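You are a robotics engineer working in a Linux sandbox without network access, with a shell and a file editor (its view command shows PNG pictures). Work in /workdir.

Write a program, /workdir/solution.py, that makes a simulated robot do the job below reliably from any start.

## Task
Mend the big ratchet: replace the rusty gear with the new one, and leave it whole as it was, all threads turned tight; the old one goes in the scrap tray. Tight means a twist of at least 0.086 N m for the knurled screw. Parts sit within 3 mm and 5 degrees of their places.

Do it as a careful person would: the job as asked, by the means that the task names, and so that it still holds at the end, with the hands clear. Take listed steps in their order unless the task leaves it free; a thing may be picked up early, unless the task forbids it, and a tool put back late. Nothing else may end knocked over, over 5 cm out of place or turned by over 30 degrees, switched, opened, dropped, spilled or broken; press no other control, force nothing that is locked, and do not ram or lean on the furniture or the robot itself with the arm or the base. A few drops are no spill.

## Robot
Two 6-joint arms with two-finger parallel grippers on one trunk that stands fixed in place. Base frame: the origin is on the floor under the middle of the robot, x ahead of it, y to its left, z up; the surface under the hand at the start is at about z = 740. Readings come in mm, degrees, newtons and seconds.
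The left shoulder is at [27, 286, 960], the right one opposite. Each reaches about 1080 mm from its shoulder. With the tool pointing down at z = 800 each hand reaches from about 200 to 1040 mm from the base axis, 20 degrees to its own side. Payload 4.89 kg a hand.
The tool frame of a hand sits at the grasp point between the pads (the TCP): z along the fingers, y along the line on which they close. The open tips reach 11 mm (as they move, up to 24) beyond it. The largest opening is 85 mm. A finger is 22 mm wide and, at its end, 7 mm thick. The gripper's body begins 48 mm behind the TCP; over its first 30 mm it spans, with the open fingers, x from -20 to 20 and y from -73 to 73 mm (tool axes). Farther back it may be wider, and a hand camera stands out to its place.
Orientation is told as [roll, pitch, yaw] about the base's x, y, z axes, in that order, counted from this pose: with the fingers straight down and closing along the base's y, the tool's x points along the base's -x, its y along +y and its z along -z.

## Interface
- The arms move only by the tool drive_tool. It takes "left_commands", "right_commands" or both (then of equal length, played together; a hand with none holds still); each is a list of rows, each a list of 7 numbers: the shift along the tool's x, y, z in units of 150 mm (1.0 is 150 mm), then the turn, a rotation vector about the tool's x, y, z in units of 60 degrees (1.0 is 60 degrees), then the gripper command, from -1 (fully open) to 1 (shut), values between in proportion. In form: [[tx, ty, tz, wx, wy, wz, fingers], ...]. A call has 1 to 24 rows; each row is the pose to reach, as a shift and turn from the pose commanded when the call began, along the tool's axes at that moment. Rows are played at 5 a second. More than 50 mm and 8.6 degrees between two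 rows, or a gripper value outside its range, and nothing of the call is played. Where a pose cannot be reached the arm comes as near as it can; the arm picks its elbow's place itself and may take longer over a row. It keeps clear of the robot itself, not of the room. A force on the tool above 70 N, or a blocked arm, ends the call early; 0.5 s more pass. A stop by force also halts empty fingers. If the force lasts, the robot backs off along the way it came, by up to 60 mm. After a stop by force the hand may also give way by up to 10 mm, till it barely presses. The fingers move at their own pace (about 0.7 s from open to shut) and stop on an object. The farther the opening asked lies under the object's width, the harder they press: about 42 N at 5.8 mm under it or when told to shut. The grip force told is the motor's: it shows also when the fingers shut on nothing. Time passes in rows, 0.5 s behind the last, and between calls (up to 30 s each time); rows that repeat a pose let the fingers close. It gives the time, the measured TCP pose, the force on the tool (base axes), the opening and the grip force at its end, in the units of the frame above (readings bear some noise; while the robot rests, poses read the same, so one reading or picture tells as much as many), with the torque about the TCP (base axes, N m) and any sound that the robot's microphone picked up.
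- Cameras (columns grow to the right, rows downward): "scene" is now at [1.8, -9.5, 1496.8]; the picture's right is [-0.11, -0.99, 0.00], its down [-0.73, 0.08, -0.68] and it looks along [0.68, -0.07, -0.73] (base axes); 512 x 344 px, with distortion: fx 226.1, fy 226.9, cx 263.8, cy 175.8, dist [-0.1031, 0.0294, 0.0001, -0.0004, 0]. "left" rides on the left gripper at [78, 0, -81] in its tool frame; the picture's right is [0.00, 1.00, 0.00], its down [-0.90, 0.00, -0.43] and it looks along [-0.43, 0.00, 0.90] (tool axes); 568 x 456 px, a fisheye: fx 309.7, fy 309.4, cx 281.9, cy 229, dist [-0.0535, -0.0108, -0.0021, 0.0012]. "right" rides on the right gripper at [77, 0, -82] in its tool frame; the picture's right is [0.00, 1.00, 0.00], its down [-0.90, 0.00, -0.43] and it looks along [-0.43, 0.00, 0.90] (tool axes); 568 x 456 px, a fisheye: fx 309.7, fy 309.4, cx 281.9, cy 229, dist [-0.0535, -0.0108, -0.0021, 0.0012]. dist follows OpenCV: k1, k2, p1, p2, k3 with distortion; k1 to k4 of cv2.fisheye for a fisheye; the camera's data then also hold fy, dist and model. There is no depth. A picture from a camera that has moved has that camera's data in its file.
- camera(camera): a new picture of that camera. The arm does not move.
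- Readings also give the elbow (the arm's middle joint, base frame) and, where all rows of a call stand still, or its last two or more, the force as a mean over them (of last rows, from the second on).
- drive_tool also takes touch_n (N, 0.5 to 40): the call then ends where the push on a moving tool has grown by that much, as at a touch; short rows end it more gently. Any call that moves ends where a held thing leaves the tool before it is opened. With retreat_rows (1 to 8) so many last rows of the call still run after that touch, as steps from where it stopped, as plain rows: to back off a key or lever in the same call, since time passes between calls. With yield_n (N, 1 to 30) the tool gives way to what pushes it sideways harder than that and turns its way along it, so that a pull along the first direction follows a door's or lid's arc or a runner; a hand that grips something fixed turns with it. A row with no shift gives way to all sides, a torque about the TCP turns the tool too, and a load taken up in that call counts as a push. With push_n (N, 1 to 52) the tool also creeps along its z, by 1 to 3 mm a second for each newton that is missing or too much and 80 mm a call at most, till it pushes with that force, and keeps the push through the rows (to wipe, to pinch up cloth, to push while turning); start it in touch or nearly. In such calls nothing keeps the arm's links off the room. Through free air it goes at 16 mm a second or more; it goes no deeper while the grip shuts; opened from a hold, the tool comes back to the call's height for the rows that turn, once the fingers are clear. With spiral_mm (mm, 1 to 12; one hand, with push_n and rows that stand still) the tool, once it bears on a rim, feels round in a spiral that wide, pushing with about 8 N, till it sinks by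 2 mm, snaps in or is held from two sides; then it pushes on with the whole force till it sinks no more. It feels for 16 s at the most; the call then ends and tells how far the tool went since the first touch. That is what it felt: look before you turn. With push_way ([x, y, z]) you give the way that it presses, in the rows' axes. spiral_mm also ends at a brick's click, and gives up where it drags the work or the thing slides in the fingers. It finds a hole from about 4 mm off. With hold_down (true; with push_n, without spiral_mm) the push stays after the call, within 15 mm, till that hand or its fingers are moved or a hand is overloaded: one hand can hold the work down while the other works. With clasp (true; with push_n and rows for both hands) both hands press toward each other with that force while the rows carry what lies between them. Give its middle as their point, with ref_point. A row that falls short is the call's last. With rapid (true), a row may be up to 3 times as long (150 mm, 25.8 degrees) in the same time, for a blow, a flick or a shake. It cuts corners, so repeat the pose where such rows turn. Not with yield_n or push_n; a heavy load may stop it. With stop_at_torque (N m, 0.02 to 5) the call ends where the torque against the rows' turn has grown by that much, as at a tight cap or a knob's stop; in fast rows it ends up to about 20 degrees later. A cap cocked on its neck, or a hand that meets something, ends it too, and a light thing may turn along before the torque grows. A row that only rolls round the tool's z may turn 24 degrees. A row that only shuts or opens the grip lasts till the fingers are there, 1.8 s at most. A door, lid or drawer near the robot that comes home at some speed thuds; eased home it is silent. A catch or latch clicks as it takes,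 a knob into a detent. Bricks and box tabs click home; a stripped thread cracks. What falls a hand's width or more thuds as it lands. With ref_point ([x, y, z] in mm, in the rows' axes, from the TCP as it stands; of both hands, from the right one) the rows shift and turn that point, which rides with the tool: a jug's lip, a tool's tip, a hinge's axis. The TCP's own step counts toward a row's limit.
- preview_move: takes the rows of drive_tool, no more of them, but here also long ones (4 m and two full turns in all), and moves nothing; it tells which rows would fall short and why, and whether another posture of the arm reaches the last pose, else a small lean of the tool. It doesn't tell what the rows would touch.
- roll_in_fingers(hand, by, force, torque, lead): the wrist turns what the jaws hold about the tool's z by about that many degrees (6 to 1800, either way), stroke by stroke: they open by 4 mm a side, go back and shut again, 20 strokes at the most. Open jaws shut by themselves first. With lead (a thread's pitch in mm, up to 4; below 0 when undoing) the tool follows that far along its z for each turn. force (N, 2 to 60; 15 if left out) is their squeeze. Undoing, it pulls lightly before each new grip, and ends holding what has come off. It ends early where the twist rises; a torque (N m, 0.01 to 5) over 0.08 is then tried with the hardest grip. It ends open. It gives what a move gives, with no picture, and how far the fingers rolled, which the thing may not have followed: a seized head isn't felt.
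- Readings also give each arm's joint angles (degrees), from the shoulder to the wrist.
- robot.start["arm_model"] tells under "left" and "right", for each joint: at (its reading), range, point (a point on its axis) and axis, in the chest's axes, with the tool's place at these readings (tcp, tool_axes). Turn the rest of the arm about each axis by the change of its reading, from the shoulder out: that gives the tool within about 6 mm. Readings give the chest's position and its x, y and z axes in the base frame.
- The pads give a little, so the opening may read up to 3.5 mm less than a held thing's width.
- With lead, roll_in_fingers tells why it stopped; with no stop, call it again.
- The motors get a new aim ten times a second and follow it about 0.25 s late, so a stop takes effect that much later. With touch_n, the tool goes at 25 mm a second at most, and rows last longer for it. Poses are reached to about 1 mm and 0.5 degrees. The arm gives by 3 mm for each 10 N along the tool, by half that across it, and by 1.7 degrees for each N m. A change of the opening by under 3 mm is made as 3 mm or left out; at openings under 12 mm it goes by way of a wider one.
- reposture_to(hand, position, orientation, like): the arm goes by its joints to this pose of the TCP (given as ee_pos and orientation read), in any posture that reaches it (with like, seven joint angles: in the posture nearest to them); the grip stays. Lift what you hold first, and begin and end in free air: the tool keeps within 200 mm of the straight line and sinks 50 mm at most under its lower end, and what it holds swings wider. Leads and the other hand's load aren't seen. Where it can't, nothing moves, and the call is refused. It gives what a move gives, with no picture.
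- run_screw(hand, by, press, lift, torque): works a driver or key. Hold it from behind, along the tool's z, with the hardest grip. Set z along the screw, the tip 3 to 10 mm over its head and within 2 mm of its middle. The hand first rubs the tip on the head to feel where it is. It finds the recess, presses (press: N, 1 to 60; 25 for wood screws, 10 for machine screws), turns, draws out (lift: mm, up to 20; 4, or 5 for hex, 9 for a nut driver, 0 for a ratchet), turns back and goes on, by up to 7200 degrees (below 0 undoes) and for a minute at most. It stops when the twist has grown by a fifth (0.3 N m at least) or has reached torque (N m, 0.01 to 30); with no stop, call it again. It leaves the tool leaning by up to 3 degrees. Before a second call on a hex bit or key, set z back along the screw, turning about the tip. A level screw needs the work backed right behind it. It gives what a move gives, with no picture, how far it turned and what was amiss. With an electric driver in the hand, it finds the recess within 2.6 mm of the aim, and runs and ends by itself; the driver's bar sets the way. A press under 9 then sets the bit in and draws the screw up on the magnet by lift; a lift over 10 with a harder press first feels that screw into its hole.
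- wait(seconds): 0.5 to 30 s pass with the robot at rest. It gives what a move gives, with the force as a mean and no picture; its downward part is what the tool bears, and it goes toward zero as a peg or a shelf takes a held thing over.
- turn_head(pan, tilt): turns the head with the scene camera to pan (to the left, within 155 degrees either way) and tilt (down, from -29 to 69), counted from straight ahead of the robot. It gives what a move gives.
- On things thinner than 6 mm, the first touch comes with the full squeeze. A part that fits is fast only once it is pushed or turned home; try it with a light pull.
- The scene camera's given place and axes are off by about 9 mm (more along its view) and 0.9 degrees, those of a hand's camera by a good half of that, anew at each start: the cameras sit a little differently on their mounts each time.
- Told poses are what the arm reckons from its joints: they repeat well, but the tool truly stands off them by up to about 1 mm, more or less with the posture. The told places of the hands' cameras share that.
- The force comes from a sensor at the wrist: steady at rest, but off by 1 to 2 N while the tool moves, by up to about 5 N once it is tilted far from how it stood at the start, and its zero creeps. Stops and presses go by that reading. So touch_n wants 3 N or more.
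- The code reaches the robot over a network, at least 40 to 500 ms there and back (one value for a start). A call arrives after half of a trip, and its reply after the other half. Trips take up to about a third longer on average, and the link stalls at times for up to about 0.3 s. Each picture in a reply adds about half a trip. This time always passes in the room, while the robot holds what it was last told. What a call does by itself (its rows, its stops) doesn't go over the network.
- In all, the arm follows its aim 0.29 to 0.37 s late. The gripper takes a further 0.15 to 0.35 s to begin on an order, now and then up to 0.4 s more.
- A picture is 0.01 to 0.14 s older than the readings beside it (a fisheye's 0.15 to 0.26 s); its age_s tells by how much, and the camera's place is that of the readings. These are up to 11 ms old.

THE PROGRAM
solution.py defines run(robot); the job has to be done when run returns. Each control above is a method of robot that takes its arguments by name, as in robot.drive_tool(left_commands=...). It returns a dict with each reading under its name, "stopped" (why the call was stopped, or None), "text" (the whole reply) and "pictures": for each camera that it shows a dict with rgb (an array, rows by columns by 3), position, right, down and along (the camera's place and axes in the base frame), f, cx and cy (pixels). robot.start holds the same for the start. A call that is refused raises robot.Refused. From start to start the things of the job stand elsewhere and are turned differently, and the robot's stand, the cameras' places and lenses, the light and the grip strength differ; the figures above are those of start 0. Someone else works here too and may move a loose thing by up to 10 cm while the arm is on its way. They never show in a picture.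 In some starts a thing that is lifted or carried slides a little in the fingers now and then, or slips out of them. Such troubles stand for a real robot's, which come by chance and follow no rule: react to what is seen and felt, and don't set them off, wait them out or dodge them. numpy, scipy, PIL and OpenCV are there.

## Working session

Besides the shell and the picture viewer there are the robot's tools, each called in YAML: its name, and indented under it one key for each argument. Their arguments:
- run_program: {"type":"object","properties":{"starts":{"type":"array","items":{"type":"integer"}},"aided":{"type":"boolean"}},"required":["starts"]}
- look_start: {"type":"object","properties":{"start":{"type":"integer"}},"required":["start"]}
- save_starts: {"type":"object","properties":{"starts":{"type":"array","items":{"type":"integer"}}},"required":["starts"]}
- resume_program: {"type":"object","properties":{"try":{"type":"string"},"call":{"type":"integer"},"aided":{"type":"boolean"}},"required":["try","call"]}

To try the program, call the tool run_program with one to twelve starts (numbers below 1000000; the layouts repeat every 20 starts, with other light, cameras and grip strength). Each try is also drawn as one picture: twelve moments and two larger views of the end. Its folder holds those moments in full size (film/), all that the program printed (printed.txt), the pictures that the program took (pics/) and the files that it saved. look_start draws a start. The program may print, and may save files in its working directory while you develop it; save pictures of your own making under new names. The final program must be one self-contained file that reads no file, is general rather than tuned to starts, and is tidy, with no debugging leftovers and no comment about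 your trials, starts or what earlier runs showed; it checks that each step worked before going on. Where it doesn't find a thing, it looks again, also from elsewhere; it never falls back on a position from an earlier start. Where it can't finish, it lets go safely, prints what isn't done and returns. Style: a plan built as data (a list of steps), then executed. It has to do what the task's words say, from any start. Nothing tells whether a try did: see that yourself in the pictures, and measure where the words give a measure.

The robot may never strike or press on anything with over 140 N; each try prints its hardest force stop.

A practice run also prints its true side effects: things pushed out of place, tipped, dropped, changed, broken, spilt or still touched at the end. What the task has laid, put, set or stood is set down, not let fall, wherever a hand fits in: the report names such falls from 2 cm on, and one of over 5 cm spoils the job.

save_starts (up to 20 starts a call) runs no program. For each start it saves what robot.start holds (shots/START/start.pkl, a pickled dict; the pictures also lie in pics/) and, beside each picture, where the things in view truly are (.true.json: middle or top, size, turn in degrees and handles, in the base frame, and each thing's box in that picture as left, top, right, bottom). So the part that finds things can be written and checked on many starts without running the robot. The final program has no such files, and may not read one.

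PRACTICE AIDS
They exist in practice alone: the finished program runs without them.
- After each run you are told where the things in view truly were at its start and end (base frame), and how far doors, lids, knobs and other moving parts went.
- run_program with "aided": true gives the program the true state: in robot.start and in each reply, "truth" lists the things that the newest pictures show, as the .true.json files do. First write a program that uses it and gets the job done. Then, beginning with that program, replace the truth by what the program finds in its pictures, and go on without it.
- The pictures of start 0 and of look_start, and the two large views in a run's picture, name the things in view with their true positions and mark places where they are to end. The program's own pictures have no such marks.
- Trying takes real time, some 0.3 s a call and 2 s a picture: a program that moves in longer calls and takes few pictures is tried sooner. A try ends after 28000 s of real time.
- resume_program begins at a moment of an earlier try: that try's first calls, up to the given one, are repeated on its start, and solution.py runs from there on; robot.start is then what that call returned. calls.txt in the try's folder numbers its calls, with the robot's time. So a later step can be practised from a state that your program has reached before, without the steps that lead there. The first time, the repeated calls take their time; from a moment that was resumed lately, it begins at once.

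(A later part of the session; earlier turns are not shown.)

```bash
cd /workdir && cat src/p5_job.py src/p6_rescue.py src/p7_steps.py; cat dev/wrap.py dev/build.sh dev/lg.py
```

```text
# ---------------------------------------------------------------------------- looking for things

LOOKOUTS = [(590, 60), (690, 10), (690, 240), (500, 250), (500, -130), (690, -170)]   # y toward the arm's own side
SEATED_GEAR_TOP = GEAR_SEAT + GEAR_HEIGHT
GEAR_TOPS = (TABLE + GEAR_HEIGHT, TABLE + GEAR_BLOCK_LIFT + GEAR_HEIGHT, SEATED_GEAR_TOP)
HEAD_TOP = BODY_TOP + PLATE + HEAD


class Job:
    """The two arms, and where things were last seen."""

    def __init__(self, robot):
        self.left = Arm(robot, "left", (520.0, 430.0, SURVEY))
        self.right = Arm(robot, "right", (520.0, -430.0, SURVEY))
        self.ratchet = self.block = self.tray = None
        self.cover, self.old_gear, self.new_gear = [], [], []

    def thread(self, name):
        return self.ratchet.xy + THREADS[name] * heading(self.ratchet.yaw)

    def parking_hole(self, name):
        return block_holes(self.block)[name == "inner"]

    @property
    def yaw(self):
        """The hand's yaw at which the fingers close along the ratchet."""
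        return wrap(self.ratchet.yaw + 90, 180)


def search(arm, name, spots, inspect, hints=()):
    """Find a thing: first at the hinted places, then at those spotted from one lookout after another."""
    def places():
        yield from hints
        for x, y in LOOKOUTS:
            arm.travel(point((x, y * np.sign(arm.rest[1])), SURVEY), pitch=8.0)
            yield from spots(arm.look())

    for place in filter(None, places()):
        with contextlib.suppress(OutOfReach):
            found = inspect(place)
            if found:
                return found
    raise Trouble(f"{name} is nowhere to be seen")


def look_at_block(job):
    """Find the screw block; give the picture that shows it."""
    def inspect(spot):
        view = job.right.peer(spot.xy)
        block = find_block(view)
        if block and distance(block.xy, spot.xy) > 25:
            view = job.right.peer(block.xy)
            block = find_block(view)
        return block and (block, view)

    job.block, view = search(job.right, "the screw block", lambda view: [find_block(view)], inspect, [job.block])
    return view


def look_at_tray(job):
    """Find the scrap tray; give the picture that shows it."""
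    def inspect(spot):
        view = job.left.peer(spot.xy, TRAVEL + 65)
        tray = find_tray(view)
        if tray and distance(tray.xy, spot.xy) > 25:
            view = job.left.peer(tray.xy, TRAVEL + 65)
            tray = find_tray(view)
        return tray and (tray, view)

    job.tray, view = search(job.left, "the scrap tray", lambda view: [find_tray(view)], inspect, [job.tray])
    return view


def inspect_gear(arm, spot, spots=None):
    """Measure, from two sides, the square of a gear that stands at about this spot."""
    arm.rise(TRAVEL)
    arm.set_grip(OPEN)
    xy, views = spot.xy, []
    if spots:
        nearby = [near.xy for near in spots(arm.peer(xy, TRAVEL + 10)) if distance(near.xy, xy) < 120]
        xy = min(nearby, key=lambda near: distance(near, xy), default=xy)
    for yaw in (-30.0, 30.0):
        arm.travel(point(xy, TRAVEL - 15), yaw, over=TRAVEL - 15)
        views.append(arm.look())
    return best_of([fit_in_space(views, SQUARE_OUTLINE, Pose(xy, 0.0, SEATED_GEAR_TOP), 10, 45, 30, GEAR_TOPS)], 0.35)


def inspect_cover(arm, spot):
    """Measure the cover, which lies at about this spot, on the table or on the ratchet."""
    arm.rise(TRAVEL)
    arm.set_grip(OPEN)
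    views = [arm.peer(spot.xy + THREADS["inner"] * heading(spot.yaw))]
    cover = best_of([find_cover(views[0]), fit_outline(views, COVER_OUTLINE, spot, 10, 20, dark=True)], 0.33)
    if not cover:
        return None
    middle = cover.xy + THREADS["inner"] * heading(cover.yaw)
    arm.travel(point(middle, cover.z + 70), wrap(cover.yaw + 90, 180), over=TRAVEL - 15)
    views.append(arm.look())
    return best_of([fit_in_space(views, COVER_OUTLINE, cover, 5, 2, 15, (TABLE, BODY_TOP), dark=True)], 0.33)


def free_spot(job, behind, ahead, aside):
    """The nearest bare place in front of the ratchet that has this much room, along the ratchet and across."""
    job.right.travel(point(job.ratchet.xy + (-150, -30), SURVEY), pitch=8.0)
    plan = whole_map(job.right.look(), TABLE)
    offsets = np.moveaxis(np.mgrid[-90:91, -90:91], 0, -1) * plan.step
    along, across = offsets @ heading(job.ratchet.yaw), offsets @ heading(job.ratchet.yaw + 90)
    room = (along > -behind) & (along < ahead) & (np.abs(across) < aside)
    bare = ndimage.binary_closing(plan.table, iterations=2)
    free = cv2.erode(bare.astype(np.uint8), room.astype(np.uint8), borderValue=0) > 0
    spots = plan.xy[free & (plan.xy[..., 0] < job.ratchet.xy[0]) & (plan.xy[..., 0] > 330)]
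    if not len(spots):
        raise Trouble("there is no bare place on the table")
    return spots[np.linalg.norm(spots - job.ratchet.xy, axis=1).argmin()]


def rescue_screw(job, name):
    raise Trouble("the screw has fallen")


# ---------------------------------------------------------------------------- the steps

STROKE = (-120.0, 162.0)      # the yaws between which the wrist turns a screw
STROKE_LEAD = PITCH * (STROKE[1] - STROKE[0]) / 360
SCREW_GRIP, GEAR_GRIP, COVER_GRIP = 12.3, 5.0, 27.8   # the TCP above a head, a square, the cover's underside
SCREW_GAP, GEAR_GAP, COVER_GAP = 28.0, 40.0, 56.0     # openings to take them and to let them go
TIGHT = 0.086


def make_room(job):
    job.left.travel(job.left.rest)


def find_the_ratchet(job):
    job.ratchet = search(job.right, "the ratchet", rust_spots,
                         lambda spot: find_ratchet(job.right.peer(spot.xy, TRAVEL + 35)))


def calibrate_right_camera(job):
    """Work out how the camera sits on its hand, from five sights of the screw block's holes."""
    look_at_block(job)
    arm, block, sights = job.right, job.block, []

    def misfit(x):
        holes = [point(xy, BLOCK_TOP) for xy in block_holes(Pose(x[6:8], x[8]))]
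        return np.concatenate([((view.set_mount(x[:6]).project(holes) - pixels) / 0.3).ravel()
                               for view, pixels in sights] + [x[:3] / 5.0, x[3:6] / 0.5])

    for ahead, height, yaw, pitch in ((50, 85, 0, 25), (0, 140, 0, 0), (0, 90, -90, 0), (0, 90, 90, 0), (0, 60, 0, 0)):
        arm.travel(point(block.xy + (ahead, 0), BLOCK_TOP + height), yaw, pitch, over=BLOCK_TOP + 85)
        view = arm.look()
        seen = find_block(view)
        holes = [hole_centre(view, xy, BLOCK_TOP, 3.8) for xy in block_holes(seen)] if seen else [None]
        if any(hole is None for hole in holes) or distance(seen.xy, block.xy) > 25:
            raise Trouble("the screw block's holes are not to be seen")
        holes.sort(key=lambda xy: xy @ heading(block.yaw))
        sights.append((view, view.project([point(xy, BLOCK_TOP) for xy in holes])))
    fit = optimize.least_squares(misfit, [*np.zeros(6), *block.xy, block.yaw])
    if np.abs(fit.fun).max() > 8:
        raise Trouble("the sights of the screw block do not agree")
    arm.mount, job.block = fit.x[:6], Pose(fit.x[6:8], fit.x[8], BLOCK_TOP)


def measure_ratchet(job):
    """Take the ratchet's place from its cover and its two screws together."""
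    arm = job.right
    cover = inspect_cover(arm, job.ratchet)
    if not cover or cover.z != BODY_TOP:
        raise Trouble("the cover's outline is unclear")
    view, axes = arm.look(), [cover.xy]
    for along in THREADS.values():
        head = find_head(view, cover.xy + along * heading(cover.yaw), HEAD_TOP)
        axes += [head.xy - along * heading(cover.yaw)] if head else []
    job.ratchet = cover._replace(xy=np.mean(axes, axis=0))
    job.cover, job.old_gear = [job.ratchet], [job.ratchet]


def head_on_ratchet(job, name):
    job.right.set_grip(max(job.right.grip, SCREW_GAP))
    return find_head(job.right.peer(job.thread(name)), job.thread(name), HEAD_TOP + 2)


def head_in_block(job, name):
    view = look_at_block(job)
    return find_head(view, job.parking_hole(name), BLOCK_TOP + HEAD)


def reach_for_screw(arm, xy, z, yaw):
    arm.set_grip(SCREW_GAP)
    arm.travel(point(xy, z + 30), np.clip(yaw, -20, 20))
    arm.move(point(xy, z + 30), yaw)
    arm.reach_down(xy, z, yaw)


def regrip_screw(arm, xy, z, yaw):
    """Let go of the head, bring the wrist round to this yaw and take the head again."""
    arm.set_grip(SCREW_GAP)
    arm.move(point(xy, z), yaw)
    arm.move(point(xy, z), yaw)
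    arm.take(HEAD_WIDTH)


def holds_fast(arm):
    """Pull lightly at the held screw: does its thread hold it?"""
    start = arm.pos
    held = arm.move(start + 5 * UP, step=1.0, touch_n=TOUCH)
    if held:
        arm.move(start, step=2.0)
    return held


def park_screw(job, name):
    """Stand the held screw in its hole of the screw block."""
    arm = job.right
    arm.move(arm.pos + 16 * UP, step=4.0)
    look_at_block(job)
    z = BLOCK_TOP + tip_reach(HEAD_WIDTH)
    arm.move(point(job.parking_hole(name), z + 35), job.yaw, step=25.0)
    arm.set_in(job.parking_hole(name), z + 1, job.yaw, rim=SHANK)
    arm.set_grip(SCREW_GAP)


def take_out_screw(job, name):
    arm, xy, z = job.right, job.thread(name), HEAD_TOP + SCREW_GRIP
    if head_on_ratchet(job, name):
        reach_for_screw(arm, xy, z, STROKE[0])
        for stroke in range(1, 16):
            regrip_screw(arm, xy, z, STROKE[0])
            arm.move(arm.pos + STROKE_LEAD * UP, STROKE[1])
            if stroke * STROKE_LEAD > THREAD_DEPTH - 0.5 and not holds_fast(arm):
                break
        else:
            raise Trouble("the screw does not come out")
        park_screw(job, name)
    elif not head_in_block(job, name):
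        rescue_screw(job, name)
    if not head_in_block(job, name):
        raise Trouble("the screw is not in the block")


def start_screw(job, name):
    """Bring a screw from the block to its thread, and turn it until the thread holds it."""
    arm, xy, z = job.right, job.thread(name), HEAD_TOP + THREAD_DEPTH + SCREW_GRIP
    head = head_in_block(job, name)
    if not head and head_on_ratchet(job, name):
        reach_for_screw(arm, xy, z, STROKE[1])
    else:
        if not head:
            rescue_screw(job, name)
            head = head_in_block(job, name)
        if not head:
            raise Trouble("the screw is not in the block")
        reach_for_screw(arm, head.xy, head.z + SCREW_GRIP, job.yaw)
        arm.take(HEAD_WIDTH)
        arm.move(arm.pos + 20 * UP, step=4.0)
        arm.travel(point(xy, z + 30), job.yaw)
        arm.move(point(xy, z + 30), STROKE[1])
        arm.set_in(xy, z + 0.5, STROKE[1], rim=PLATE + 1)
        arm.move(None, STROKE[0], push_n=4.0)
    for _ in range(2):
        regrip_screw(arm, xy, z - 2, STROKE[1])
        arm.move(None, STROKE[0], push_n=4.0)
        if holds_fast(arm):
            arm.set_grip(SCREW_GAP)
            return
        arm.set_in(xy, z - 2, STROKE[0], rim=PLATE + 1)
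    park_screw(job, name)
    raise Trouble("the thread does not take the screw")


def tighten_screw(job, name):
    """Run a started screw down to its seat, then turn on until the pads slip, and read the twist."""
    arm, xy, z = job.right, job.thread(name), HEAD_TOP + SCREW_GRIP
    if distance(arm.pos, xy) > 5 or arm.pos[2] > z + 10:
        reach_for_screw(arm, xy, z + 1, STROKE[1])
    for _ in range(12):
        regrip_screw(arm, xy, z + 1, STROKE[1])
        if not arm.move(arm.pos - STROKE_LEAD * UP, STROKE[0], stop_at_torque=0.08):
            continue
        regrip_screw(arm, xy, z, max(arm.yaw, 0.0))
        idle, twists = arm.twist, []
        for turn in (16, 8, 8, 8, 8, 8, 8):
            arm.move(None, arm.yaw - turn)
            twists.append(arm.twist - idle)
        if max(twists) >= TIGHT:
            arm.set_grip(SCREW_GAP)
            return
    raise Trouble("the screw does not come tight")


def take_cover(job):
    arm = job.right
    cover = search(arm, "the cover", lambda view: [find_cover(view)], lambda spot: inspect_cover(arm, spot), job.cover)
    job.cover, yaw = [cover], wrap(cover.yaw + 90, 180)
    arm.set_grip(COVER_GAP)
    arm.move(point(cover.xy, arm.pos[2]), yaw)
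    arm.reach_down(cover.xy, cover.z + COVER_GRIP, yaw, early=10.0)
    arm.take(BOSS_WIDTH)
    arm.move(arm.pos + 40 * UP, step=5.0)


def lay_cover(job, place, rim):
    """Carry the held cover to this place, lay it down and give its pose as it then lies."""
    arm, z = job.right, place.z + COVER_GRIP
    job.cover.append(place)
    arm.travel(point(place.xy, z + rim + 32), job.yaw)
    arm.set_in(place.xy, z, job.yaw, rim)
    arm.set_grip(COVER_GAP)
    job.cover = [place]
    return inspect_cover(arm, place)


def take_off_cover(job):
    place = Pose(free_spot(job, 80, 130, 58), job.ratchet.yaw, TABLE)
    take_cover(job)
    cover = lay_cover(job, place, 0.0)
    if not cover or cover.z > TABLE + 25:
        raise Trouble("the cover does not lie on the table")


def put_on_cover(job):
    take_cover(job)
    cover = lay_cover(job, job.ratchet, 12.0)
    if not cover or cover.z != BODY_TOP or distance(cover.xy, job.ratchet.xy) > 2.0 \
            or distance(cover.xy + THREADS["outer"] * heading(cover.yaw), job.thread("outer")) > 2.0:
        raise Trouble("the cover does not sit right")


def take_gear(arm, gear):
    yaw = wrap(gear.yaw, 90)
    arm.set_grip(GEAR_GAP)
    arm.travel(point(gear.xy, gear.z + GEAR_GRIP + 30), yaw)
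    arm.reach_down(gear.xy, gear.z + GEAR_GRIP, yaw)
    arm.take(SQUARE)
    arm.move(arm.pos + 35 * UP, step=5.0)
    arm.rise(TRAVEL + 20)


def calibrate_left_camera(job):
    """Shift the camera's told place so that it sees the rusty gear where the right camera did."""
    job.right.travel(job.right.rest)
    arm = job.left
    arm.travel(point(job.ratchet.xy, TRAVEL - 15), 0.0)
    views = [arm.look(), arm.peer(job.ratchet.xy)]
    gear = fit_outline(views, SQUARE_OUTLINE, job.ratchet._replace(z=SEATED_GEAR_TOP), 12, 5, 12)
    if gear.score < 0.3:
        raise Trouble("the rusty gear's square is unclear")
    error = point(gear.xy, gear.z) - point(job.ratchet.xy, SEATED_GEAR_TOP)
    arm.mount = arm.mount - np.append(error @ views[0].told_axes, np.zeros(3))


def lies_in_tray(job):
    view = look_at_tray(job)
    return any(distance(spot.xy, job.tray.xy) < 55 for spot in rust_spots(view))


def scrap_old_gear(job):
    arm, z = job.left, TRAY_FLOOR + GEAR_HEIGHT + GEAR_GRIP
    if not lies_in_tray(job):
        gear = search(arm, "the rusty gear", rust_spots, lambda spot: inspect_gear(arm, spot, rust_spots), job.old_gear)
        job.old_gear = [gear]
        take_gear(arm, gear)
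        look_at_tray(job)
        arm.travel(point(job.tray.xy, z + 40))
        arm.set_in(job.tray.xy, z, 0.0)
        arm.set_grip(GEAR_GAP)
        if not lies_in_tray(job):
            raise Trouble("the rusty gear is not in the tray")
    arm.travel(arm.rest)


def fit_new_gear(job):
    arm, z = job.right, SEATED_GEAR_TOP + GEAR_GRIP
    gear = search(arm, "the new gear", gear_spots, lambda spot: inspect_gear(arm, spot, gear_spots), job.new_gear)
    job.new_gear = [gear, job.ratchet]
    take_gear(arm, gear)
    arm.travel(point(job.ratchet.xy, z + 45), job.yaw, over=TRAVEL + 20)
    arm.set_in(job.ratchet.xy, z, job.yaw, rim=21.0)
    arm.set_grip(GEAR_GAP)
    job.new_gear = [job.ratchet]
    gear = inspect_gear(arm, job.ratchet)
    if not gear or gear.z != SEATED_GEAR_TOP or distance(gear.xy, job.ratchet.xy) > 2.5 \
            or abs(wrap(gear.yaw - job.ratchet.yaw, 90)) > 4:
        raise Trouble("the new gear does not sit right")


def check_ratchet(job):
    arm = job.right
    view = arm.peer(job.thread("inner"))
    if not all(find_head(view, job.thread(name), HEAD_TOP) for name in THREADS):
        raise Trouble("a screw is missing")
    arm.travel(arm.rest)


PLAN = [
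    ("make room for the right arm", make_room),
    ("find the ratchet", find_the_ratchet),
    ("calibrate the right camera", calibrate_right_camera),
    ("measure the ratchet", measure_ratchet),
    ("take out the outer screw", take_out_screw, "outer"),
    ("take out the inner screw", take_out_screw, "inner"),
    ("take off the cover", take_off_cover),
    ("calibrate the left camera", calibrate_left_camera),
    ("put the rusty gear in the scrap tray", scrap_old_gear),
    ("fit the new gear", fit_new_gear),
    ("put on the cover", put_on_cover),
    ("start the inner screw", start_screw, "inner"),
    ("start the outer screw", start_screw, "outer"),
    ("tighten the outer screw", tighten_screw, "outer"),
    ("tighten the inner screw", tighten_screw, "inner"),
    ("look the ratchet over", check_ratchet),
]
ATTEMPTS = 5


def attempt(job, title, action, *details):
    """Try a step until it works; between tries, nothing stays in the hands."""
    for _ in range(ATTEMPTS):
        try:
            action(job, *details)
            return True
        except Trouble as trouble:
            print(f"Trying to {title}: {trouble}")
            for arm in (job.left, job.right):
                with contextlib.suppress(Trouble):
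                    arm.let_go()
    return False


def run(robot):
    job = Job(robot)
    for done, step in enumerate(PLAN):
        if not attempt(job, *step):
            print("Not done: " + "; ".join(title for title, *_ in PLAN[done:]))
            return
    print("The ratchet is mended, and the rusty gear is in the scrap tray.")


# ---- development wrapper
import pickle as _pk, sys as _sys, traceback as _tb
np.set_printoptions(precision=1, suppress=True, linewidth=220)
_real_run = run
def _where():
    f, names = _sys._getframe(2), []
    while f:
        n = f.f_code.co_name
        if n in ("run", "_real_run"): break
        if n not in ("_play", "move", "travel", "search", "look", "attempt", "places", "inspect", "<lambda>", "call", "candidates", "_where", "<genexpr>"): names.append(n)
        f = f.f_back
    return ">".join(names[::-1])
class _Spy:
    def __init__(s, robot):
        s.robot, s.start, s.Refused, s.n, s.known = robot, robot.start, robot.Refused, 0, {}
        s.last = robot.start; s.log = open("log.txt", "w"); s.truth(robot.start)
    def truth(s, r):
        t = r.get("truth")
        if not t: return ""
        t = t["things"] if isinstance(t, dict) else t
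        s.things = t; out = ""; k = 0
        for x in t:
            if "centre" not in x or x["name"] in ("scrap", "leaflet"): continue
            n = x["name"]
            if n == "knurled screw": k += 1; n = "screw%d" % k
            v = (*x["centre"], x["yaw"], x["tilt"])
            if s.known.get(n) != v: out += " [%s %g %g %g y%g t%g]" % (n.replace("ratchet ", ""), *v)
            s.known[n] = v
        return out
    def __getattr__(s, name):
        def call(**kw):
            s.n += 1
            r = getattr(s.robot, name)(**kw)
            side = kw.get("camera") or kw.get("hand") or ("left" if "left_commands" in kw else "right")
            if side == "scene": side = "right"
            o = {k: v for k, v in kw.items() if "commands" not in k and k != "camera"}
            rows = kw.get(side + "_commands")
            if "time" in r: s.last = r
            g = lambda k: s.last.get(side + "_" + k)
            snd = [l for l in r["text"].split("\n") if "sound" in l or "short" in l]
            if name != "wait": s.log.write("%d %.1f %s %s %s%s p%s o%s F%s T%s op%s/%s %s%s%s\n" % (s.n, s.last["time"], _where(), side[0], len(rows) if rows else name, o or "", g("ee_pos"), g("orientation"), g("contact_force"), g("ft_torque") and g("ft_torque")[2], g("opening"), g("finger_force"), (r.get("stopped") or "")[16:90], snd or "", s.truth(r)))
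            s.log.flush()
            if name == "camera":
                _pk.dump(dict(pic=r["pictures"][kw["camera"]], pos=g("ee_pos"), ori=g("orientation"), opening=g("opening"), known=dict(s.known), truth=r.get("truth"), mount=_JOB[0].right.mount if side == "right" else _JOB[0].left.mount, where=_where()), open("v%03d.pkl" % s.n, "wb"))
            return r
        return call
_JOB = []
_job_init = Job.__init__
def _init(s, robot): _job_init(s, robot); _JOB[:] = [s]
Job.__init__ = _init
_fit = fit_outline
def fit_outline(view, outline, *a, **k):
    p = _fit(view, outline, *a, **k)
    _SPY[0].log.write("      fit %s n%d: %.2f %.2f yaw %.2f z %.1f score %.2f\n" % (_sys._getframe(1).f_code.co_name, len(outline), *p.xy, p.yaw, p.z, p.score))
    return p
_SPY = []
_print = print
def print(*a, **k):
    _print(*a, **k)
    if _SPY and not k: _SPY[0].log.write("!!! " + " ".join(map(str, a)) + "\n")
def run(robot):
    spy = _Spy(robot); _SPY[:] = [spy]
    try: _real_run(spy)
    except Exception: _tb.print_exc(file=_sys.stdout)
    print("calls", spy.n)
#!/bin/bash
cd /workdir
cat src/p[0-9]_*.py > solution.py
if [ "$1" = dev ]; then cat dev/wrap.py >> solution.py; fi
if [ -n "$2" ]; then cat "$2" >> solution.py; fi
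python3 -m py_compile solution.py && wc -l solution.py
import sys,re,glob
d=glob.glob('/workdir/runs/%s*'%sys.argv[1])[0]; a,b=int(sys.argv[2]),int(sys.argv[3]); n=0
pat=sys.argv[4] if len(sys.argv)>4 else None
for l in open(d+'/log.txt'):
    m=re.match(r'(\d+) ',l)
    if m: n=int(m.group(1))
    if a<=n<=b and (not pat or re.search(pat,l)):
        l=l.rstrip().replace(', ',',').replace("'",'').replace('the force on the tool changed by as much as was asked; the comm','TOUCH').replace('ght hand): ','').replace('t hand): ','')
        l=re.sub(r'TOUCH[a-z ]*','TOUCH ',l); l=re.sub(r'^(\d+ \S+ )\w+>',r'\1',l); l=re.sub(r'o\[[^,]*,[^,]*,([^\]]*)\]',r'y\1',l)
        print(l[:230])
```

run_program:
  starts: [23,25,30,31]
  aided: true

```text
start 23: the program ran to its end; ended at 155 s after 110 calls; force stops 0; side effects: none; picture: runs/018_start23/film.png
truly, at the start (base frame, mm): new gear middle [614.0, -13.0, 771.0], turned 1.0 degrees; ratchet cover middle [730.0, -27.0, 797.0], turned -90.0 degrees; knurled screw middle [730.0, -43.0, 796.0], turned -90.0 degrees; knurled screw middle [730.0, -80.0, 796.0], turned -90.0 degrees; rusty gear middle [730.0, 10.0, 794.0], turned -90.0 degrees; scrap top [703.0, 225.0, 744.0], turned -98.0 degrees; screw block middle [615.0, -240.0, 750.0], turned -90.0 degrees; gear block middle [605.0, -120.0, 746.0], turned -90.0 degrees; scrap tray middle [703.0, 225.0, 756.0], turned -98.0 degrees; leaflet middle [948.0, -44.0, 873.0], turned -96.0 degrees
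truly, at the end (base frame, mm): new gear middle [614.0, -13.0, 771.0], turned 1.0 degrees; ratchet cover middle [730.0, -27.0, 797.0], turned -90.0 degrees; knurled screw middle [730.0, -43.0, 796.0], turned -90.0 degrees; knurled screw middle [709.0, -179.0, 747.0], turned -170.0 degrees; rusty gear middle [730.0, 10.0, 794.0], turned -90.0 degrees; scrap top [703.0, 225.0, 744.0], turned -98.0 degrees; screw block middle [615.0, -240.0, 750.0], turned -90.0 degrees; gear block middle [605.0, -120.0, 746.0], turned -90.0 degrees; leaflet middle [948.0, -44.0, 873.0], turned -96.0 degrees; scrap tray middle [703.0, 225.0, 756.0], turned -98.0 degrees
Trying to take out the outer screw: it slipped out of the fingers
Trying to take out the outer screw: the screw has fallen
Trying to take out the outer screw: the screw has fallen
Trying to take out the outer screw: the screw has fallen
Trying to take out the outer screw: the screw has fallen
Not done: take out the outer screw; take out the inner screw; take off the cover; calibrate the left camera; put the rusty gear in the scrap tray; fit the new gear; put on the cover; start the inner screw; start the outer screw; tighten the outer screw; tighten the inner screw; look the ratchet over
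calls 110

start 25: the program ran to its end; ended at 489 s after 362 calls; force stops 0; side effects: none; picture: runs/018_start25/film.png
truly, at the start (base frame, mm): new gear middle [711.0, -86.0, 771.0], turned 59.0 degrees; ratchet cover middle [630.0, -27.0, 797.0], turned -90.0 degrees; knurled screw middle [630.0, -43.0, 796.0], turned -90.0 degrees; knurled screw middle [630.0, -80.0, 796.0], turned -90.0 degrees; rusty gear middle [630.0, 10.0, 794.0], turned -90.0 degrees; scrap top [691.0, 234.0, 744.0], turned -94.0 degrees; scrap tray middle [691.0, 234.0, 756.0], turned -94.0 degrees; screw block middle [515.0, -240.0, 750.0], turned -90.0 degrees; gear block middle [505.0, -120.0, 746.0], turned -90.0 degrees; leaflet middle [860.0, -102.0, 873.0], turned -91.0 degrees
truly, at the end (base frame, mm): new gear middle [630.0, 10.0, 795.0], turned 90.0 degrees; ratchet cover middle [630.0, -27.0, 797.0], turned -90.0 degrees; knurled screw middle [632.0, -121.0, 749.0], turned -180.0 degrees; knurled screw middle [516.0, -218.0, 761.0], turned -64.0 degrees; rusty gear middle [698.0, 234.0, 775.0], turned -90.0 degrees; scrap top [691.0, 234.0, 744.0], turned -94.0 degrees; leaflet middle [860.0, -102.0, 873.0], turned -91.0 degrees; gear block middle [505.0, -120.0, 746.0], turned -90.0 degrees; screw block middle [515.0, -240.0, 750.0], turned -90.0 degrees; scrap tray middle [691.0, 234.0, 756.0], turned -94.0 degrees
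Trying to put the rusty gear in the scrap tray: a move was refused: row 1 steps farther than a row can; nothing moved
Trying to start the inner screw: it slipped out of the fingers
Trying to start the inner screw: the screw has fallen
Trying to start the inner screw: the screw has fallen
Trying to start the inner screw: the screw has fallen
Trying to start the inner screw: the screw has fallen
Not done: start the inner screw; start the outer screw; tighten the outer screw; tighten the inner screw; look the ratchet over
calls 362

start 30: the program ran to its end; ended at 432 s after 279 calls; force stops 0; side effects: none; picture: runs/018_start30/film.png
truly, at the start (base frame, mm): new gear middle [714.0, -142.0, 771.0], turned -35.0 degrees; ratchet cover middle [630.0, -77.0, 797.0], turned -90.0 degrees; knurled screw middle [630.0, -93.0, 796.0], turned -90.0 degrees; knurled screw middle [630.0, -130.0, 796.0], turned -90.0 degrees; rusty gear middle [630.0, -40.0, 794.0], turned -90.0 degrees; scrap top [655.0, 191.0, 744.0], turned -125.0 degrees; screw block middle [515.0, -290.0, 750.0], turned -90.0 degrees; scrap tray middle [655.0, 191.0, 756.0], turned -125.0 degrees; gear block middle [505.0, -170.0, 746.0], turned -90.0 degrees; leaflet middle [886.0, -139.0, 873.0], turned -91.0 degrees
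truly, at the end (base frame, mm): new gear middle [714.0, -142.0, 771.0], turned -35.0 degrees; ratchet cover middle [500.0, -41.0, 747.0], turned -90.0 degrees; knurled screw middle [515.0, -312.0, 761.0], turned -70.0 degrees; knurled screw middle [515.0, -269.0, 761.0], turned -78.0 degrees; rusty gear middle [630.0, -39.0, 795.0], turned -90.0 degrees; scrap top [655.0, 191.0, 744.0], turned -125.0 degrees; gear block middle [505.0, -170.0, 746.0], turned -90.0 degrees; scrap tray middle [655.0, 191.0, 756.0], turned -125.0 degrees; leaflet middle [886.0, -139.0, 873.0], turned -91.0 degrees; screw block middle [515.0, -290.0, 750.0], turned -90.0 degrees
Trying to put the rusty gear in the scrap tray: a move was refused: row 1 steps farther than a row can; nothing moved
Trying to put the rusty gear in the scrap tray: a move was refused: row 1 steps farther than a row can; nothing moved
Trying to put the rusty gear in the scrap tray: a move was refused: row 1 steps farther than a row can; nothing moved
Trying to put the rusty gear in the scrap tray: a move was refused: row 1 steps farther than a row can; nothing moved
Trying to put the rusty gear in the scrap tray: a move was refused: row 1 steps farther than a row can; nothing moved
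Not done: put the rusty gear in the scrap tray; fit the new gear; put on the cover; start the inner screw; start the outer screw; tighten the outer screw; tighten the inner screw; look the ratchet over
calls 279

start 31: the program ran to its end; ended at 139 s after 91 calls; force stops 0; side effects: none; picture: runs/018_start31/film.png
truly, at the start (base frame, mm): new gear middle [470.0, -58.0, 771.0], turned -131.0 degrees; ratchet cover middle [730.0, 23.0, 797.0], turned -90.0 degrees; knurled screw middle [730.0, 7.0, 796.0], turned -90.0 degrees; knurled screw middle [730.0, -30.0, 796.0], turned -90.0 degrees; rusty gear middle [730.0, 60.0, 794.0], turned -90.0 degrees; scrap top [735.0, 244.0, 744.0], turned -99.0 degrees; screw block middle [615.0, -190.0, 750.0], turned -90.0 degrees; gear block middle [605.0, -70.0, 746.0], turned -90.0 degrees; scrap tray middle [735.0, 244.0, 756.0], turned -99.0 degrees; leaflet middle [975.0, -116.0, 873.0], turned -101.0 degrees
truly, at the end (base frame, mm): new gear middle [470.0, -58.0, 771.0], turned -131.0 degrees; ratchet cover middle [730.0, 23.0, 797.0], turned -90.0 degrees; knurled screw middle [730.0, 7.0, 796.0], turned -90.0 degrees; knurled screw middle [730.0, -30.0, 796.0], turned -90.0 degrees; rusty gear middle [730.0, 60.0, 794.0], turned -90.0 degrees; scrap top [735.0, 244.0, 744.0], turned -99.0 degrees; scrap tray middle [735.0, 244.0, 756.0], turned -99.0 degrees; gear block middle [605.0, -70.0, 746.0], turned -90.0 degrees; screw block middle [615.0, -190.0, 750.0], turned -90.0 degrees; leaflet middle [975.0, -116.0, 873.0], turned -101.0 degrees
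Trying to find the ratchet: the right arm does not reach [ 690.  170. 1000.]
Trying to find the ratchet: the right arm does not reach [ 690.  170. 1000.]
Trying to find the ratchet: the right arm does not reach [ 690.  170. 1000.]
Trying to find the ratchet: the right arm does not reach [ 690.  170. 1000.]
Trying to find the ratchet: the right arm does not reach [ 690.  170. 1000.]
Not done: find the ratchet; calibrate the right camera; measure the ratchet; take out the outer screw; take out the inner screw; take off the cover; calibrate the left camera; put the rusty gear in the scrap tray; fit the new gear; put on the cover; start the inner screw; start the outer screw; tighten the outer screw; tighten the inner screw; look the ratchet over
calls 91
```

```bash
cd /workdir && python3 dev/lg.py 018_start23 55 80; echo; python3 dev/lg.py 018_start31 0 30
```

```text
55 67.4 take_out_screw r 12 p[730.9,-80.8,821.6] y162.0 F[0.1,-2.5,0.3] T-0.02 op16.8/38.9  [screw2 730 -80 798 y114 t0]
56 69.0 regrip_screw>set_grip r 1 p[730.7,-79.8,822.2] y161.9 F[0.6,0.3,0.4] T-0.01 op28.4/0.0
57 72.1 regrip_screw r 12 p[730.2,-80.6,820.8] y-120.3 F[0.3,0.0,-0.2] T0.02 op28.4/0.1
58 73.0 regrip_screw r 1 p[730.1,-80.7,822.0] y-119.6 F[0.6,0.6,-0.1] T-0.01 op28.4/0.1
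59 74.3 regrip_screw>take>set_grip r 1 p[730.0,-80.6,822.0] y-119.6 F[0.1,0.7,-0.1] T0.0 op16.8/38.7
60 77.3 take_out_screw r 12 p[730.1,-80.6,822.7] y162.0 F[1.1,2.7,-0.3] T-0.03 op16.8/38.7  [screw2 730 -80 799 y35 t0]
61 78.8 regrip_screw>set_grip r 1 p[730.1,-80.6,822.7] y162.0 F[0.7,0.1,0.1] T-0.02 op28.4/0.1
62 81.9 regrip_screw r 12 p[729.9,-80.9,821.8] y-120.2 F[0.3,0.2,0.1] T0.02 op28.4/0.0
63 82.8 regrip_screw r 1 p[730.6,-80.0,820.7] y-120.0 F[0.0,-0.1,0.3] T0.0 op28.4/0.1
64 84.5 regrip_screw>take>set_grip r 1 p[730.3,-79.8,820.7] y-119.9 F[-1.3,0.7,0.5] T0.0 op16.8/39.4
65 87.6 take_out_screw r 12 p[730.7,-80.7,821.6] y161.8 F[0.0,-2.4,0.1] T-0.01 op16.8/38.5  [screw2 730 -80 800 y-43 t0]
66 88.8 regrip_screw>set_grip r 1 p[730.9,-80.3,822.0] y161.8 F[0.3,0.1,0.1] T-0.01 op28.0/0.1
67 91.9 regrip_screw r 12 p[730.7,-80.3,821.1] y-120.3 F[0.0,0.0,0.1] T0.01 op28.0/0.1
68 92.8 regrip_screw r 1 p[730.7,-80.2,821.3] y-119.8 F[0.4,0.0,0.0] T-0.01 op28.0/0.1
69 94.1 regrip_screw>take>set_grip r 1 p[730.4,-80.0,821.0] y-119.8 F[-1.8,1.3,-0.5] T-0.01 op16.8/38.4
70 97.2 take_out_screw r 12 p[730.6,-80.4,822.1] y162.6 F[-0.1,-2.6,0.4] T-0.01 op16.8/38.5  [screw2 730 -80 800 y-121 t0]
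71 98.5 regrip_screw>set_grip r 1 p[730.6,-80.4,822.0] y162.2 F[0.5,-0.2,0.4] T0.0 op28.0/0.0
72 101.8 regrip_screw r 12 p[730.7,-80.2,821.2] y-119.7 F[0.1,-0.1,0.4] T0.0 op28.0/0.0
73 102.6 regrip_screw r 1 p[730.5,-80.4,821.1] y-120.3 F[0.5,0.5,0.2] T-0.02 op28.0/0.0
74 103.9 regrip_screw>take>set_grip r 1 p[730.2,-80.2,821.0] y-120.2 F[-1.3,1.1,-0.1] T0.01 op16.4/39.1
75 107.0 take_out_screw r 12 p[730.3,-80.4,821.7] y161.7 F[-3.6,-0.3,0.9] T-0.02 op16.4/38.9  [screw2 730 -80 801 y161 t0]
76 108.3 regrip_screw>set_grip r 1 p[730.4,-79.7,822.3] y161.7 F[-0.3,0.4,-0.4] T0.0 op28.0/0.0
77 111.4 regrip_screw r 12 p[730.3,-80.6,821.2] y-119.9 F[-0.3,0.2,0.0] T-0.03 op28.0/0.1
78 112.2 regrip_screw r 1 p[730.3,-80.4,821.3] y-119.8 F[0.0,0.3,0.2] T0.0 op28.0/0.0
79 113.7 regrip_screw>take>set_grip r 1 p[730.1,-80.3,821.3] y-119.8 F[-0.7,0.8,0.1] T0.0 op16.8/38.8
80 116.8 take_out_screw r 12 p[730.3,-80.8,822.2] y162.5 F[-0.1,0.1,0.3] T0.01 op16.8/38.9  [screw2 730 -80 802 y83 t0]

1 2.0 make_room l 6 p[520.0,429.9,1000.4] y0.0 F[-0.1,-0.3,-0.1] T-0.01 op85.2/0.1
2 4.1 find_the_ratchet r 5 p[589.0,-59.8,1000.1] y0.0 F[1.1,-0.1,0.2] T-0.01 op85.2/0.1
4 5.3 find_the_ratchet r camera p[589.1,-60.1,1000.2] y0.0 F[1.0,-0.2,0.1] T-0.01 op85.2/0.1
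5 7.4 find_the_ratchet r 3 p[690.3,-10.5,999.5] y0.0 F[1.0,0.5,0.1] T0.0 op85.2/0.1
7 8.7 find_the_ratchet r camera p[690.3,-10.3,999.4] y-0.1 F[1.5,0.3,0.3] T-0.01 op85.2/0.0
8 10.8 peer r 4 p[757.2,58.9,916.2] y0.0 F[1.0,-0.4,-0.6] T-0.04 op85.2/0.0 [right hand out of reach,approached as far as the arm can: row 4 (row 4: joint 3 at its end (1 is at the shoulder); short by 11.0 mm and 1.0 degrees)]
9 13.5 find_the_ratchet r 8 p[689.7,-240.6,1000.7] y0.0 F[1.0,-0.5,-0.1] T-0.01 op85.2/0.0
11 14.8 find_the_ratchet r camera p[689.9,-240.2,1000.5] y0.0 F[1.1,0.1,0.2] T-0.01 op85.2/0.0
12 18.0 peer r 8 p[757.3,61.0,915.4] y0.1 F[2.1,-0.6,0.4] T-0.04 op85.2/0.0 [right hand out of reach,approached as far as the arm can: row 8 (row 8: joint 3 at its end (1 is at the shoulder); short by 19.0 mm and 1.0 degrees)]
13 21.1 find_the_ratchet r 10 p[499.4,-249.9,1000.6] y-0.1 F[1.1,-0.2,-0.4] T-0.02 op85.2/0.1
15 22.3 find_the_ratchet r camera p[499.9,-249.5,1001.1] y-0.1 F[1.1,-0.2,0.6] T-0.02 op85.2/0.1
16 25.7 find_the_ratchet r 9 p[499.1,130.7,999.0] y-0.1 F[2.4,-0.7,0.3] T-0.05 op85.2/0.1
18 26.9 find_the_ratchet r camera p[499.6,130.7,999.2] y-0.1 F[1.7,-0.2,0.1] T-0.04 op85.2/0.0
19 29.6 find_the_ratchet r 5 p[672.3,166.7,999.3] y0.0 F[1.3,-0.3,-0.5] T-0.03 op85.2/0.1 [right hand out of reach,approached as far as the arm can: row 5 (row 5: joint 3 at its end (1 is at the shoulder); short by 18.0 mm and 0.0
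!!! Trying to find the ratchet: the right arm does not reach [ 690.  170. 1000.]
20 31.9 find_the_ratchet r 6 p[590.0,-60.7,999.9] y0.0 F[0.7,-0.2,1.2] T-0.01 op85.2/0.1
22 33.1 find_the_ratchet r camera p[590.1,-60.5,1000.0] y0.0 F[0.6,0.2,0.5] T0.0 op85.2/0.0
23 35.0 find_the_ratchet r 3 p[689.2,-10.7,999.9] y0.0 F[1.3,-0.1,0.3] T-0.03 op85.2/0.0
25 36.3 find_the_ratchet r camera p[689.9,-10.4,999.6] y0.0 F[1.0,-0.4,-0.2] T-0.01 op85.2/0.0
26 38.5 peer r 4 p[758.1,58.1,917.3] y0.1 F[1.4,-0.6,0.3] T-0.02 op85.2/0.0 [right hand out of reach,approached as far as the arm can: row 4 (row 4: joint 3 at its end (1 is at the shoulder); short by 11.0 mm and 1.0 degrees)]
27 41.2 find_the_ratchet r 8 p[689.7,-240.7,1000.4] y0.0 F[1.5,-0.5,-0.1] T-0.05 op85.2/0.0
29 42.4 find_the_ratchet r camera p[689.7,-240.4,1000.4] y0.0 F[1.3,-0.4,-0.3] T-0.04 op85.2/0.1
30 45.6 peer r 8 p[756.6,60.6,915.6] y0.1 F[1.7,0.3,-0.4] T-0.02 op85.2/0.0 [right hand out of reach,approached as far as the arm can: row 8 (row 8: joint 3 at its end (1 is at the shoulder); short by 21.0 mm and 1.0 degrees)]
```

```bash
cd /workdir && grep -n '!!!' runs/018_start25/log.txt runs/018_start30/log.txt | head; grep -B12 -A3 'slipped' runs/018_start25/log.txt | cut -c1-260;  grep -B6 -m1 -A3 'refused' runs/018_start30/log.txt | cut -c1-260
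```

```text
runs/018_start25/log.txt:220:!!! Trying to put the rusty gear in the scrap tray: a move was refused: row 1 steps farther than a row can; nothing moved
runs/018_start25/log.txt:340:!!! Trying to start the inner screw: it slipped out of the fingers
runs/018_start25/log.txt:350:!!! Trying to start the inner screw: the screw has fallen
runs/018_start25/log.txt:358:!!! Trying to start the inner screw: the screw has fallen
runs/018_start25/log.txt:366:!!! Trying to start the inner screw: the screw has fallen
runs/018_start25/log.txt:374:!!! Trying to start the inner screw: the screw has fallen
runs/018_start25/log.txt:375:!!! Not done: start the inner screw; start the outer screw; tighten the outer screw; tighten the inner screw; look the ratchet over
runs/018_start25/log.txt:376:!!! calls 362
runs/018_start30/log.txt:222:!!! Trying to put the rusty gear in the scrap tray: a move was refused: row 1 steps farther than a row can; nothing moved
runs/018_start30/log.txt:236:!!! Trying to put the rusty gear in the scrap tray: a move was refused: row 1 steps farther than a row can; nothing moved
      fit find_head n26: 516.52 -261.74 yaw 0.00 z 774.0 score 0.54
326 449.0 start_screw>reach_for_screw>set_grip r 1 p[550.3, -239.6, 874.5] o[-0.5, 14.8, 0.0] F[0.0, 0.8, -0.6] T0.01 op28.0/0.1 
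327 450.1 start_screw>reach_for_screw r 2 p[517.0, -262.3, 875.4] o[0.2, -0.1, 0.0] F[0.6, -0.2, -0.6] T0.01 op28.0/0.1 
328 451.1 start_screw>reach_for_screw r 2 p[516.0, -261.9, 816.6] o[0.1, 0.1, 0.1] F[0.0, 0.5, -0.7] T-0.01 op28.0/0.0 
329 452.0 start_screw>reach_for_screw r 1 p[517.2, -262.3, 816.7] o[0.1, 0.0, 0.1] F[0.5, 0.2, -0.1] T-0.01 op28.0/0.1 
330 452.8 start_screw>reach_for_screw>reach_down r 1 p[516.0, -261.1, 811.7] o[0.1, 0.0, 0.1] F[0.2, 0.6, 0.0] T0.01 op28.0/0.0 
331 454.7 start_screw>reach_for_screw>reach_down r 6{'touch_n': 8.0} p[517.4, -261.9, 786.3] o[0.1, 0.0, 0.1] F[0.1, 0.3, 0.2] T-0.01 op28.0/0.1 
332 455.6 start_screw>reach_for_screw>reach_down r 1 p[516.2, -261.2, 786.4] o[0.1, 0.0, 0.1] F[0.2, 0.0, 0.4] T0.0 op28.0/0.1 
333 457.0 start_screw>take>set_grip r 1 p[516.2, -261.2, 786.5] o[0.1, 0.0, 0.1] F[0.4, -0.1, 0.5] T0.01 op16.8/30.6  [screw1 516 -261 762 y-76 t1]
334 458.7 start_screw r 5 p[515.8, -261.8, 806.6] o[0.1, 0.0, 0.1] F[0.5, -0.1, -0.2] T-0.02 op16.8/30.5  [screw1 515 -262 781 y-76 t1]
335 460.3 start_screw>rise r 5 p[516.3, -262.1, 874.5] o[0.1, 0.0, 0.1] F[0.6, 0.0, -0.7] T-0.01 op16.8/30.5  [screw1 516 -262 849 y-76 t1]
336 462.4 start_screw r 10 p[602.2, -96.6, 874.5] o[-0.1, 0.1, 0.1] F[-0.4, 0.0, 0.1] T0.0 op0.0/24.9  (right hand): the held thing left the tool; the commanded pose is now the [screw1 631 -121 749 y-179 t90]
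!!! Trying to start the inner screw: it slipped out of the fingers
337 463.5 let_go>set_grip r 1 p[602.2, -96.6, 874.4] o[0.0, 0.1, 0.1] F[-0.2, -0.1, 0.3] T-0.01 op12.0/0.0  [screw1 632 -121 749 y-180 t90]
338 464.9 start_screw>head_in_block>look_at_block>peer r 4 p[550.2, -239.6, 876.2] o[0.1, 15.1, 0.1] F[0.1, 0.3, -0.6] T0.0 op12.0/0.1 
340 466.0 start_screw>head_in_block>look_at_block>peer r camera p[550.4, -239.2, 876.0] o[-0.1, 15.1, 0.1] F[-0.2, 0.4, 0.1] T-0.01 op12.0/0.2 
209 340.5 scrap_old_gear>inspect_gear l camera p[628.0, -42.7, 859.7] o[0.2, -0.1, -29.9] F[0.6, 0.2, 0.7] T0.01 op85.2/0.0 
210 342.3 scrap_old_gear>inspect_gear l 3 p[627.9, -43.9, 860.0] o[0.3, -0.1, 30.0] F[0.6, 0.4, 0.8] T0.0 op85.2/0.0 
212 343.5 scrap_old_gear>inspect_gear l camera p[627.9, -43.9, 860.0] o[0.3, -0.1, 30.0] F[0.7, 0.2, 0.8] T0.0 op85.2/0.1 
      fit fit_in_space n76: 629.47 -39.84 yaw 0.59 z 826.0 score 0.50
      fit fit_in_space n76: 629.47 -39.84 yaw 0.59 z 826.0 score 0.50
213 346.8 scrap_old_gear>take_gear>set_grip l 1 p[627.9, -43.8, 860.0] o[0.3, -0.1, 30.0] F[0.5, 0.4, 0.7] T-0.01 op40.4/0.1 
!!! Trying to put the rusty gear in the scrap tray: a move was refused: row 1 steps farther than a row can; nothing moved
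215 348.1 let_go>rise l 1 p[627.7, -43.6, 875.2] o[-0.2, 0.1, 30.0] F[0.4, 0.2, 0.3] T-0.01 op40.4/0.1 
216 350.1 scrap_old_gear>lies_in_tray>look_at_tray>peer l 6 p[688.7, 189.6, 939.9] o[-0.5, 15.0, 0.1] F[0.7, 0.4, 1.2] T0.05 op40.4/0.1 
218 351.4 scrap_old_gear>lies_in_tray>look_at_tray>peer l camera p[689.2, 189.1, 939.4] o[-0.2, 15.1, 0.1] F[0.7, 0.5, 0.8] T0.04 op40.4/0.1 
```

```bash
cd /workdir && python3 dev/lg.py 018_start23 80 96; ls runs/018_start23 runs/018_start23/film; cat runs/018_start23/calls.txt | sed -n 80,92p | cut -c1-200
```

```text
80 116.8 take_out_screw r 12 p[730.3,-80.8,822.2] y162.5 F[-0.1,0.1,0.3] T0.01 op16.8/38.9  [screw2 730 -80 802 y83 t0]
81 118.5 holds_fast r 5{touch_n: 5.0} p[730.1,-80.7,827.4] y162.4 F[0.0,0.3,-0.3] T-0.01 op16.8/39.2  [screw2 730 -80 807 y83 t0]
82 120.0 park_screw r 4 p[730.6,-80.7,843.5] y162.4 F[0.4,0.0,-0.4] T-0.01 op16.8/39.1  [screw2 730 -80 823 y83 t0]
83 121.3 park_screw>look_at_block>peer>rise r 3 p[730.4,-80.5,873.5] y162.4 F[0.0,0.1,-0.5] T-0.01 op16.8/39.0  [screw2 730 -80 854 y83 t0]
84 125.8 park_screw>look_at_block>peer r 21 p[655.7,-229.8,875.5] y11.1 F[0.3,-0.7,-0.3] T-0.04 op0.0/29.7 0 (rithe held thing left the tool; the commanded pose is now th [screw2 709 -179 747 y-170 t68]
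!!! Trying to take out the outer screw: it slipped out of the fingers
85 127.1 set_grip r 1 p[655.6,-230.1,875.6] y11.1 F[0.4,-0.3,-0.5] T-0.03 op12.0/0.1
86 128.8 head_on_ratchet>set_grip r 1 p[655.7,-230.1,875.6] y11.1 F[0.5,-0.2,0.0] T-0.04 op28.0/0.1
87 131.3 head_on_ratchet>peer r 5 p[765.2,-80.6,875.2] y0.1 F[0.0,-0.5,0.0] T-0.03 op28.0/0.1
89 132.4 head_on_ratchet>peer r camera p[765.1,-80.7,875.1] y0.1 F[0.1,-0.5,0.0] T-0.04 op28.0/0.0
      fit find_head n26: 733.12 -83.50 yaw 0.00 z 811.0 score 0.23
90 135.1 head_in_block>look_at_block>peer r 5 p[650.4,-240.3,874.8] y0.1 F[0.0,-0.9,-0.4] T-0.05 op28.0/0.0
92 136.1 head_in_block>look_at_block>peer r camera p[650.4,-240.2,874.7] y0.2 F[0.0,-0.6,-0.5] T-0.04 op28.0/0.1
      fit find_block n124: 615.78 -240.48 yaw -90.24 z 760.0 score 0.71
      fit find_head n26: 619.17 -215.85 yaw 0.00 z 774.0 score 0.18
!!! Trying to take out the outer screw: the screw has fallen
93 138.0 head_on_ratchet>peer r 5 p[764.7,-80.7,875.7] y0.2 F[0.2,-0.7,-0.4] T-0.05 op28.0/0.0
95 139.0 head_on_ratchet>peer r camera p[764.6,-81.2,875.4] y0.1 F[-0.2,-0.9,-0.1] T-0.03 op28.0/0.0
      fit find_head n26: 732.59 -84.03 yaw 0.00 z 811.0 score 0.24
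96 140.8 head_in_block>look_at_block>peer r 5 p[651.0,-241.0,874.7] y0.2 F[0.5,-0.4,-0.1] T-0.02 op28.0/0.1
runs/018_start23:
calls.txt
film
film.png
log.txt
pics
printed.txt
solution.py
v004.pkl
v007.pkl
v010.pkl
v013.pkl
v016.pkl
v019.pkl
v022.pkl
v025.pkl
v028.pkl
v032.pkl
v035.pkl
v037.pkl
v041.pkl
v089.pkl
v092.pkl
v095.pkl
v098.pkl
v101.pkl
v104.pkl
v107.pkl
v110.pkl

runs/018_start23/film:
00_0s.png
01_13s.png
02_31s.png
03_42s.png
04_53s.png
05_63s.png
06_82s.png
07_93s.png
08_104s.png
09_118s.png
10_141s.png
11_155s.png
80 116.8 s drive_tool
81 118.5 s drive_tool
82 120.0 s drive_tool
83 121.3 s drive_tool
84 125.8 s drive_tool
85 127.1 s drive_tool
86 128.8 s drive_tool
87 131.3 s drive_tool
88 132.4 s wait
89 132.5 s camera
90 135.1 s drive_tool
91 136.1 s wait
92 136.2 s camera
```

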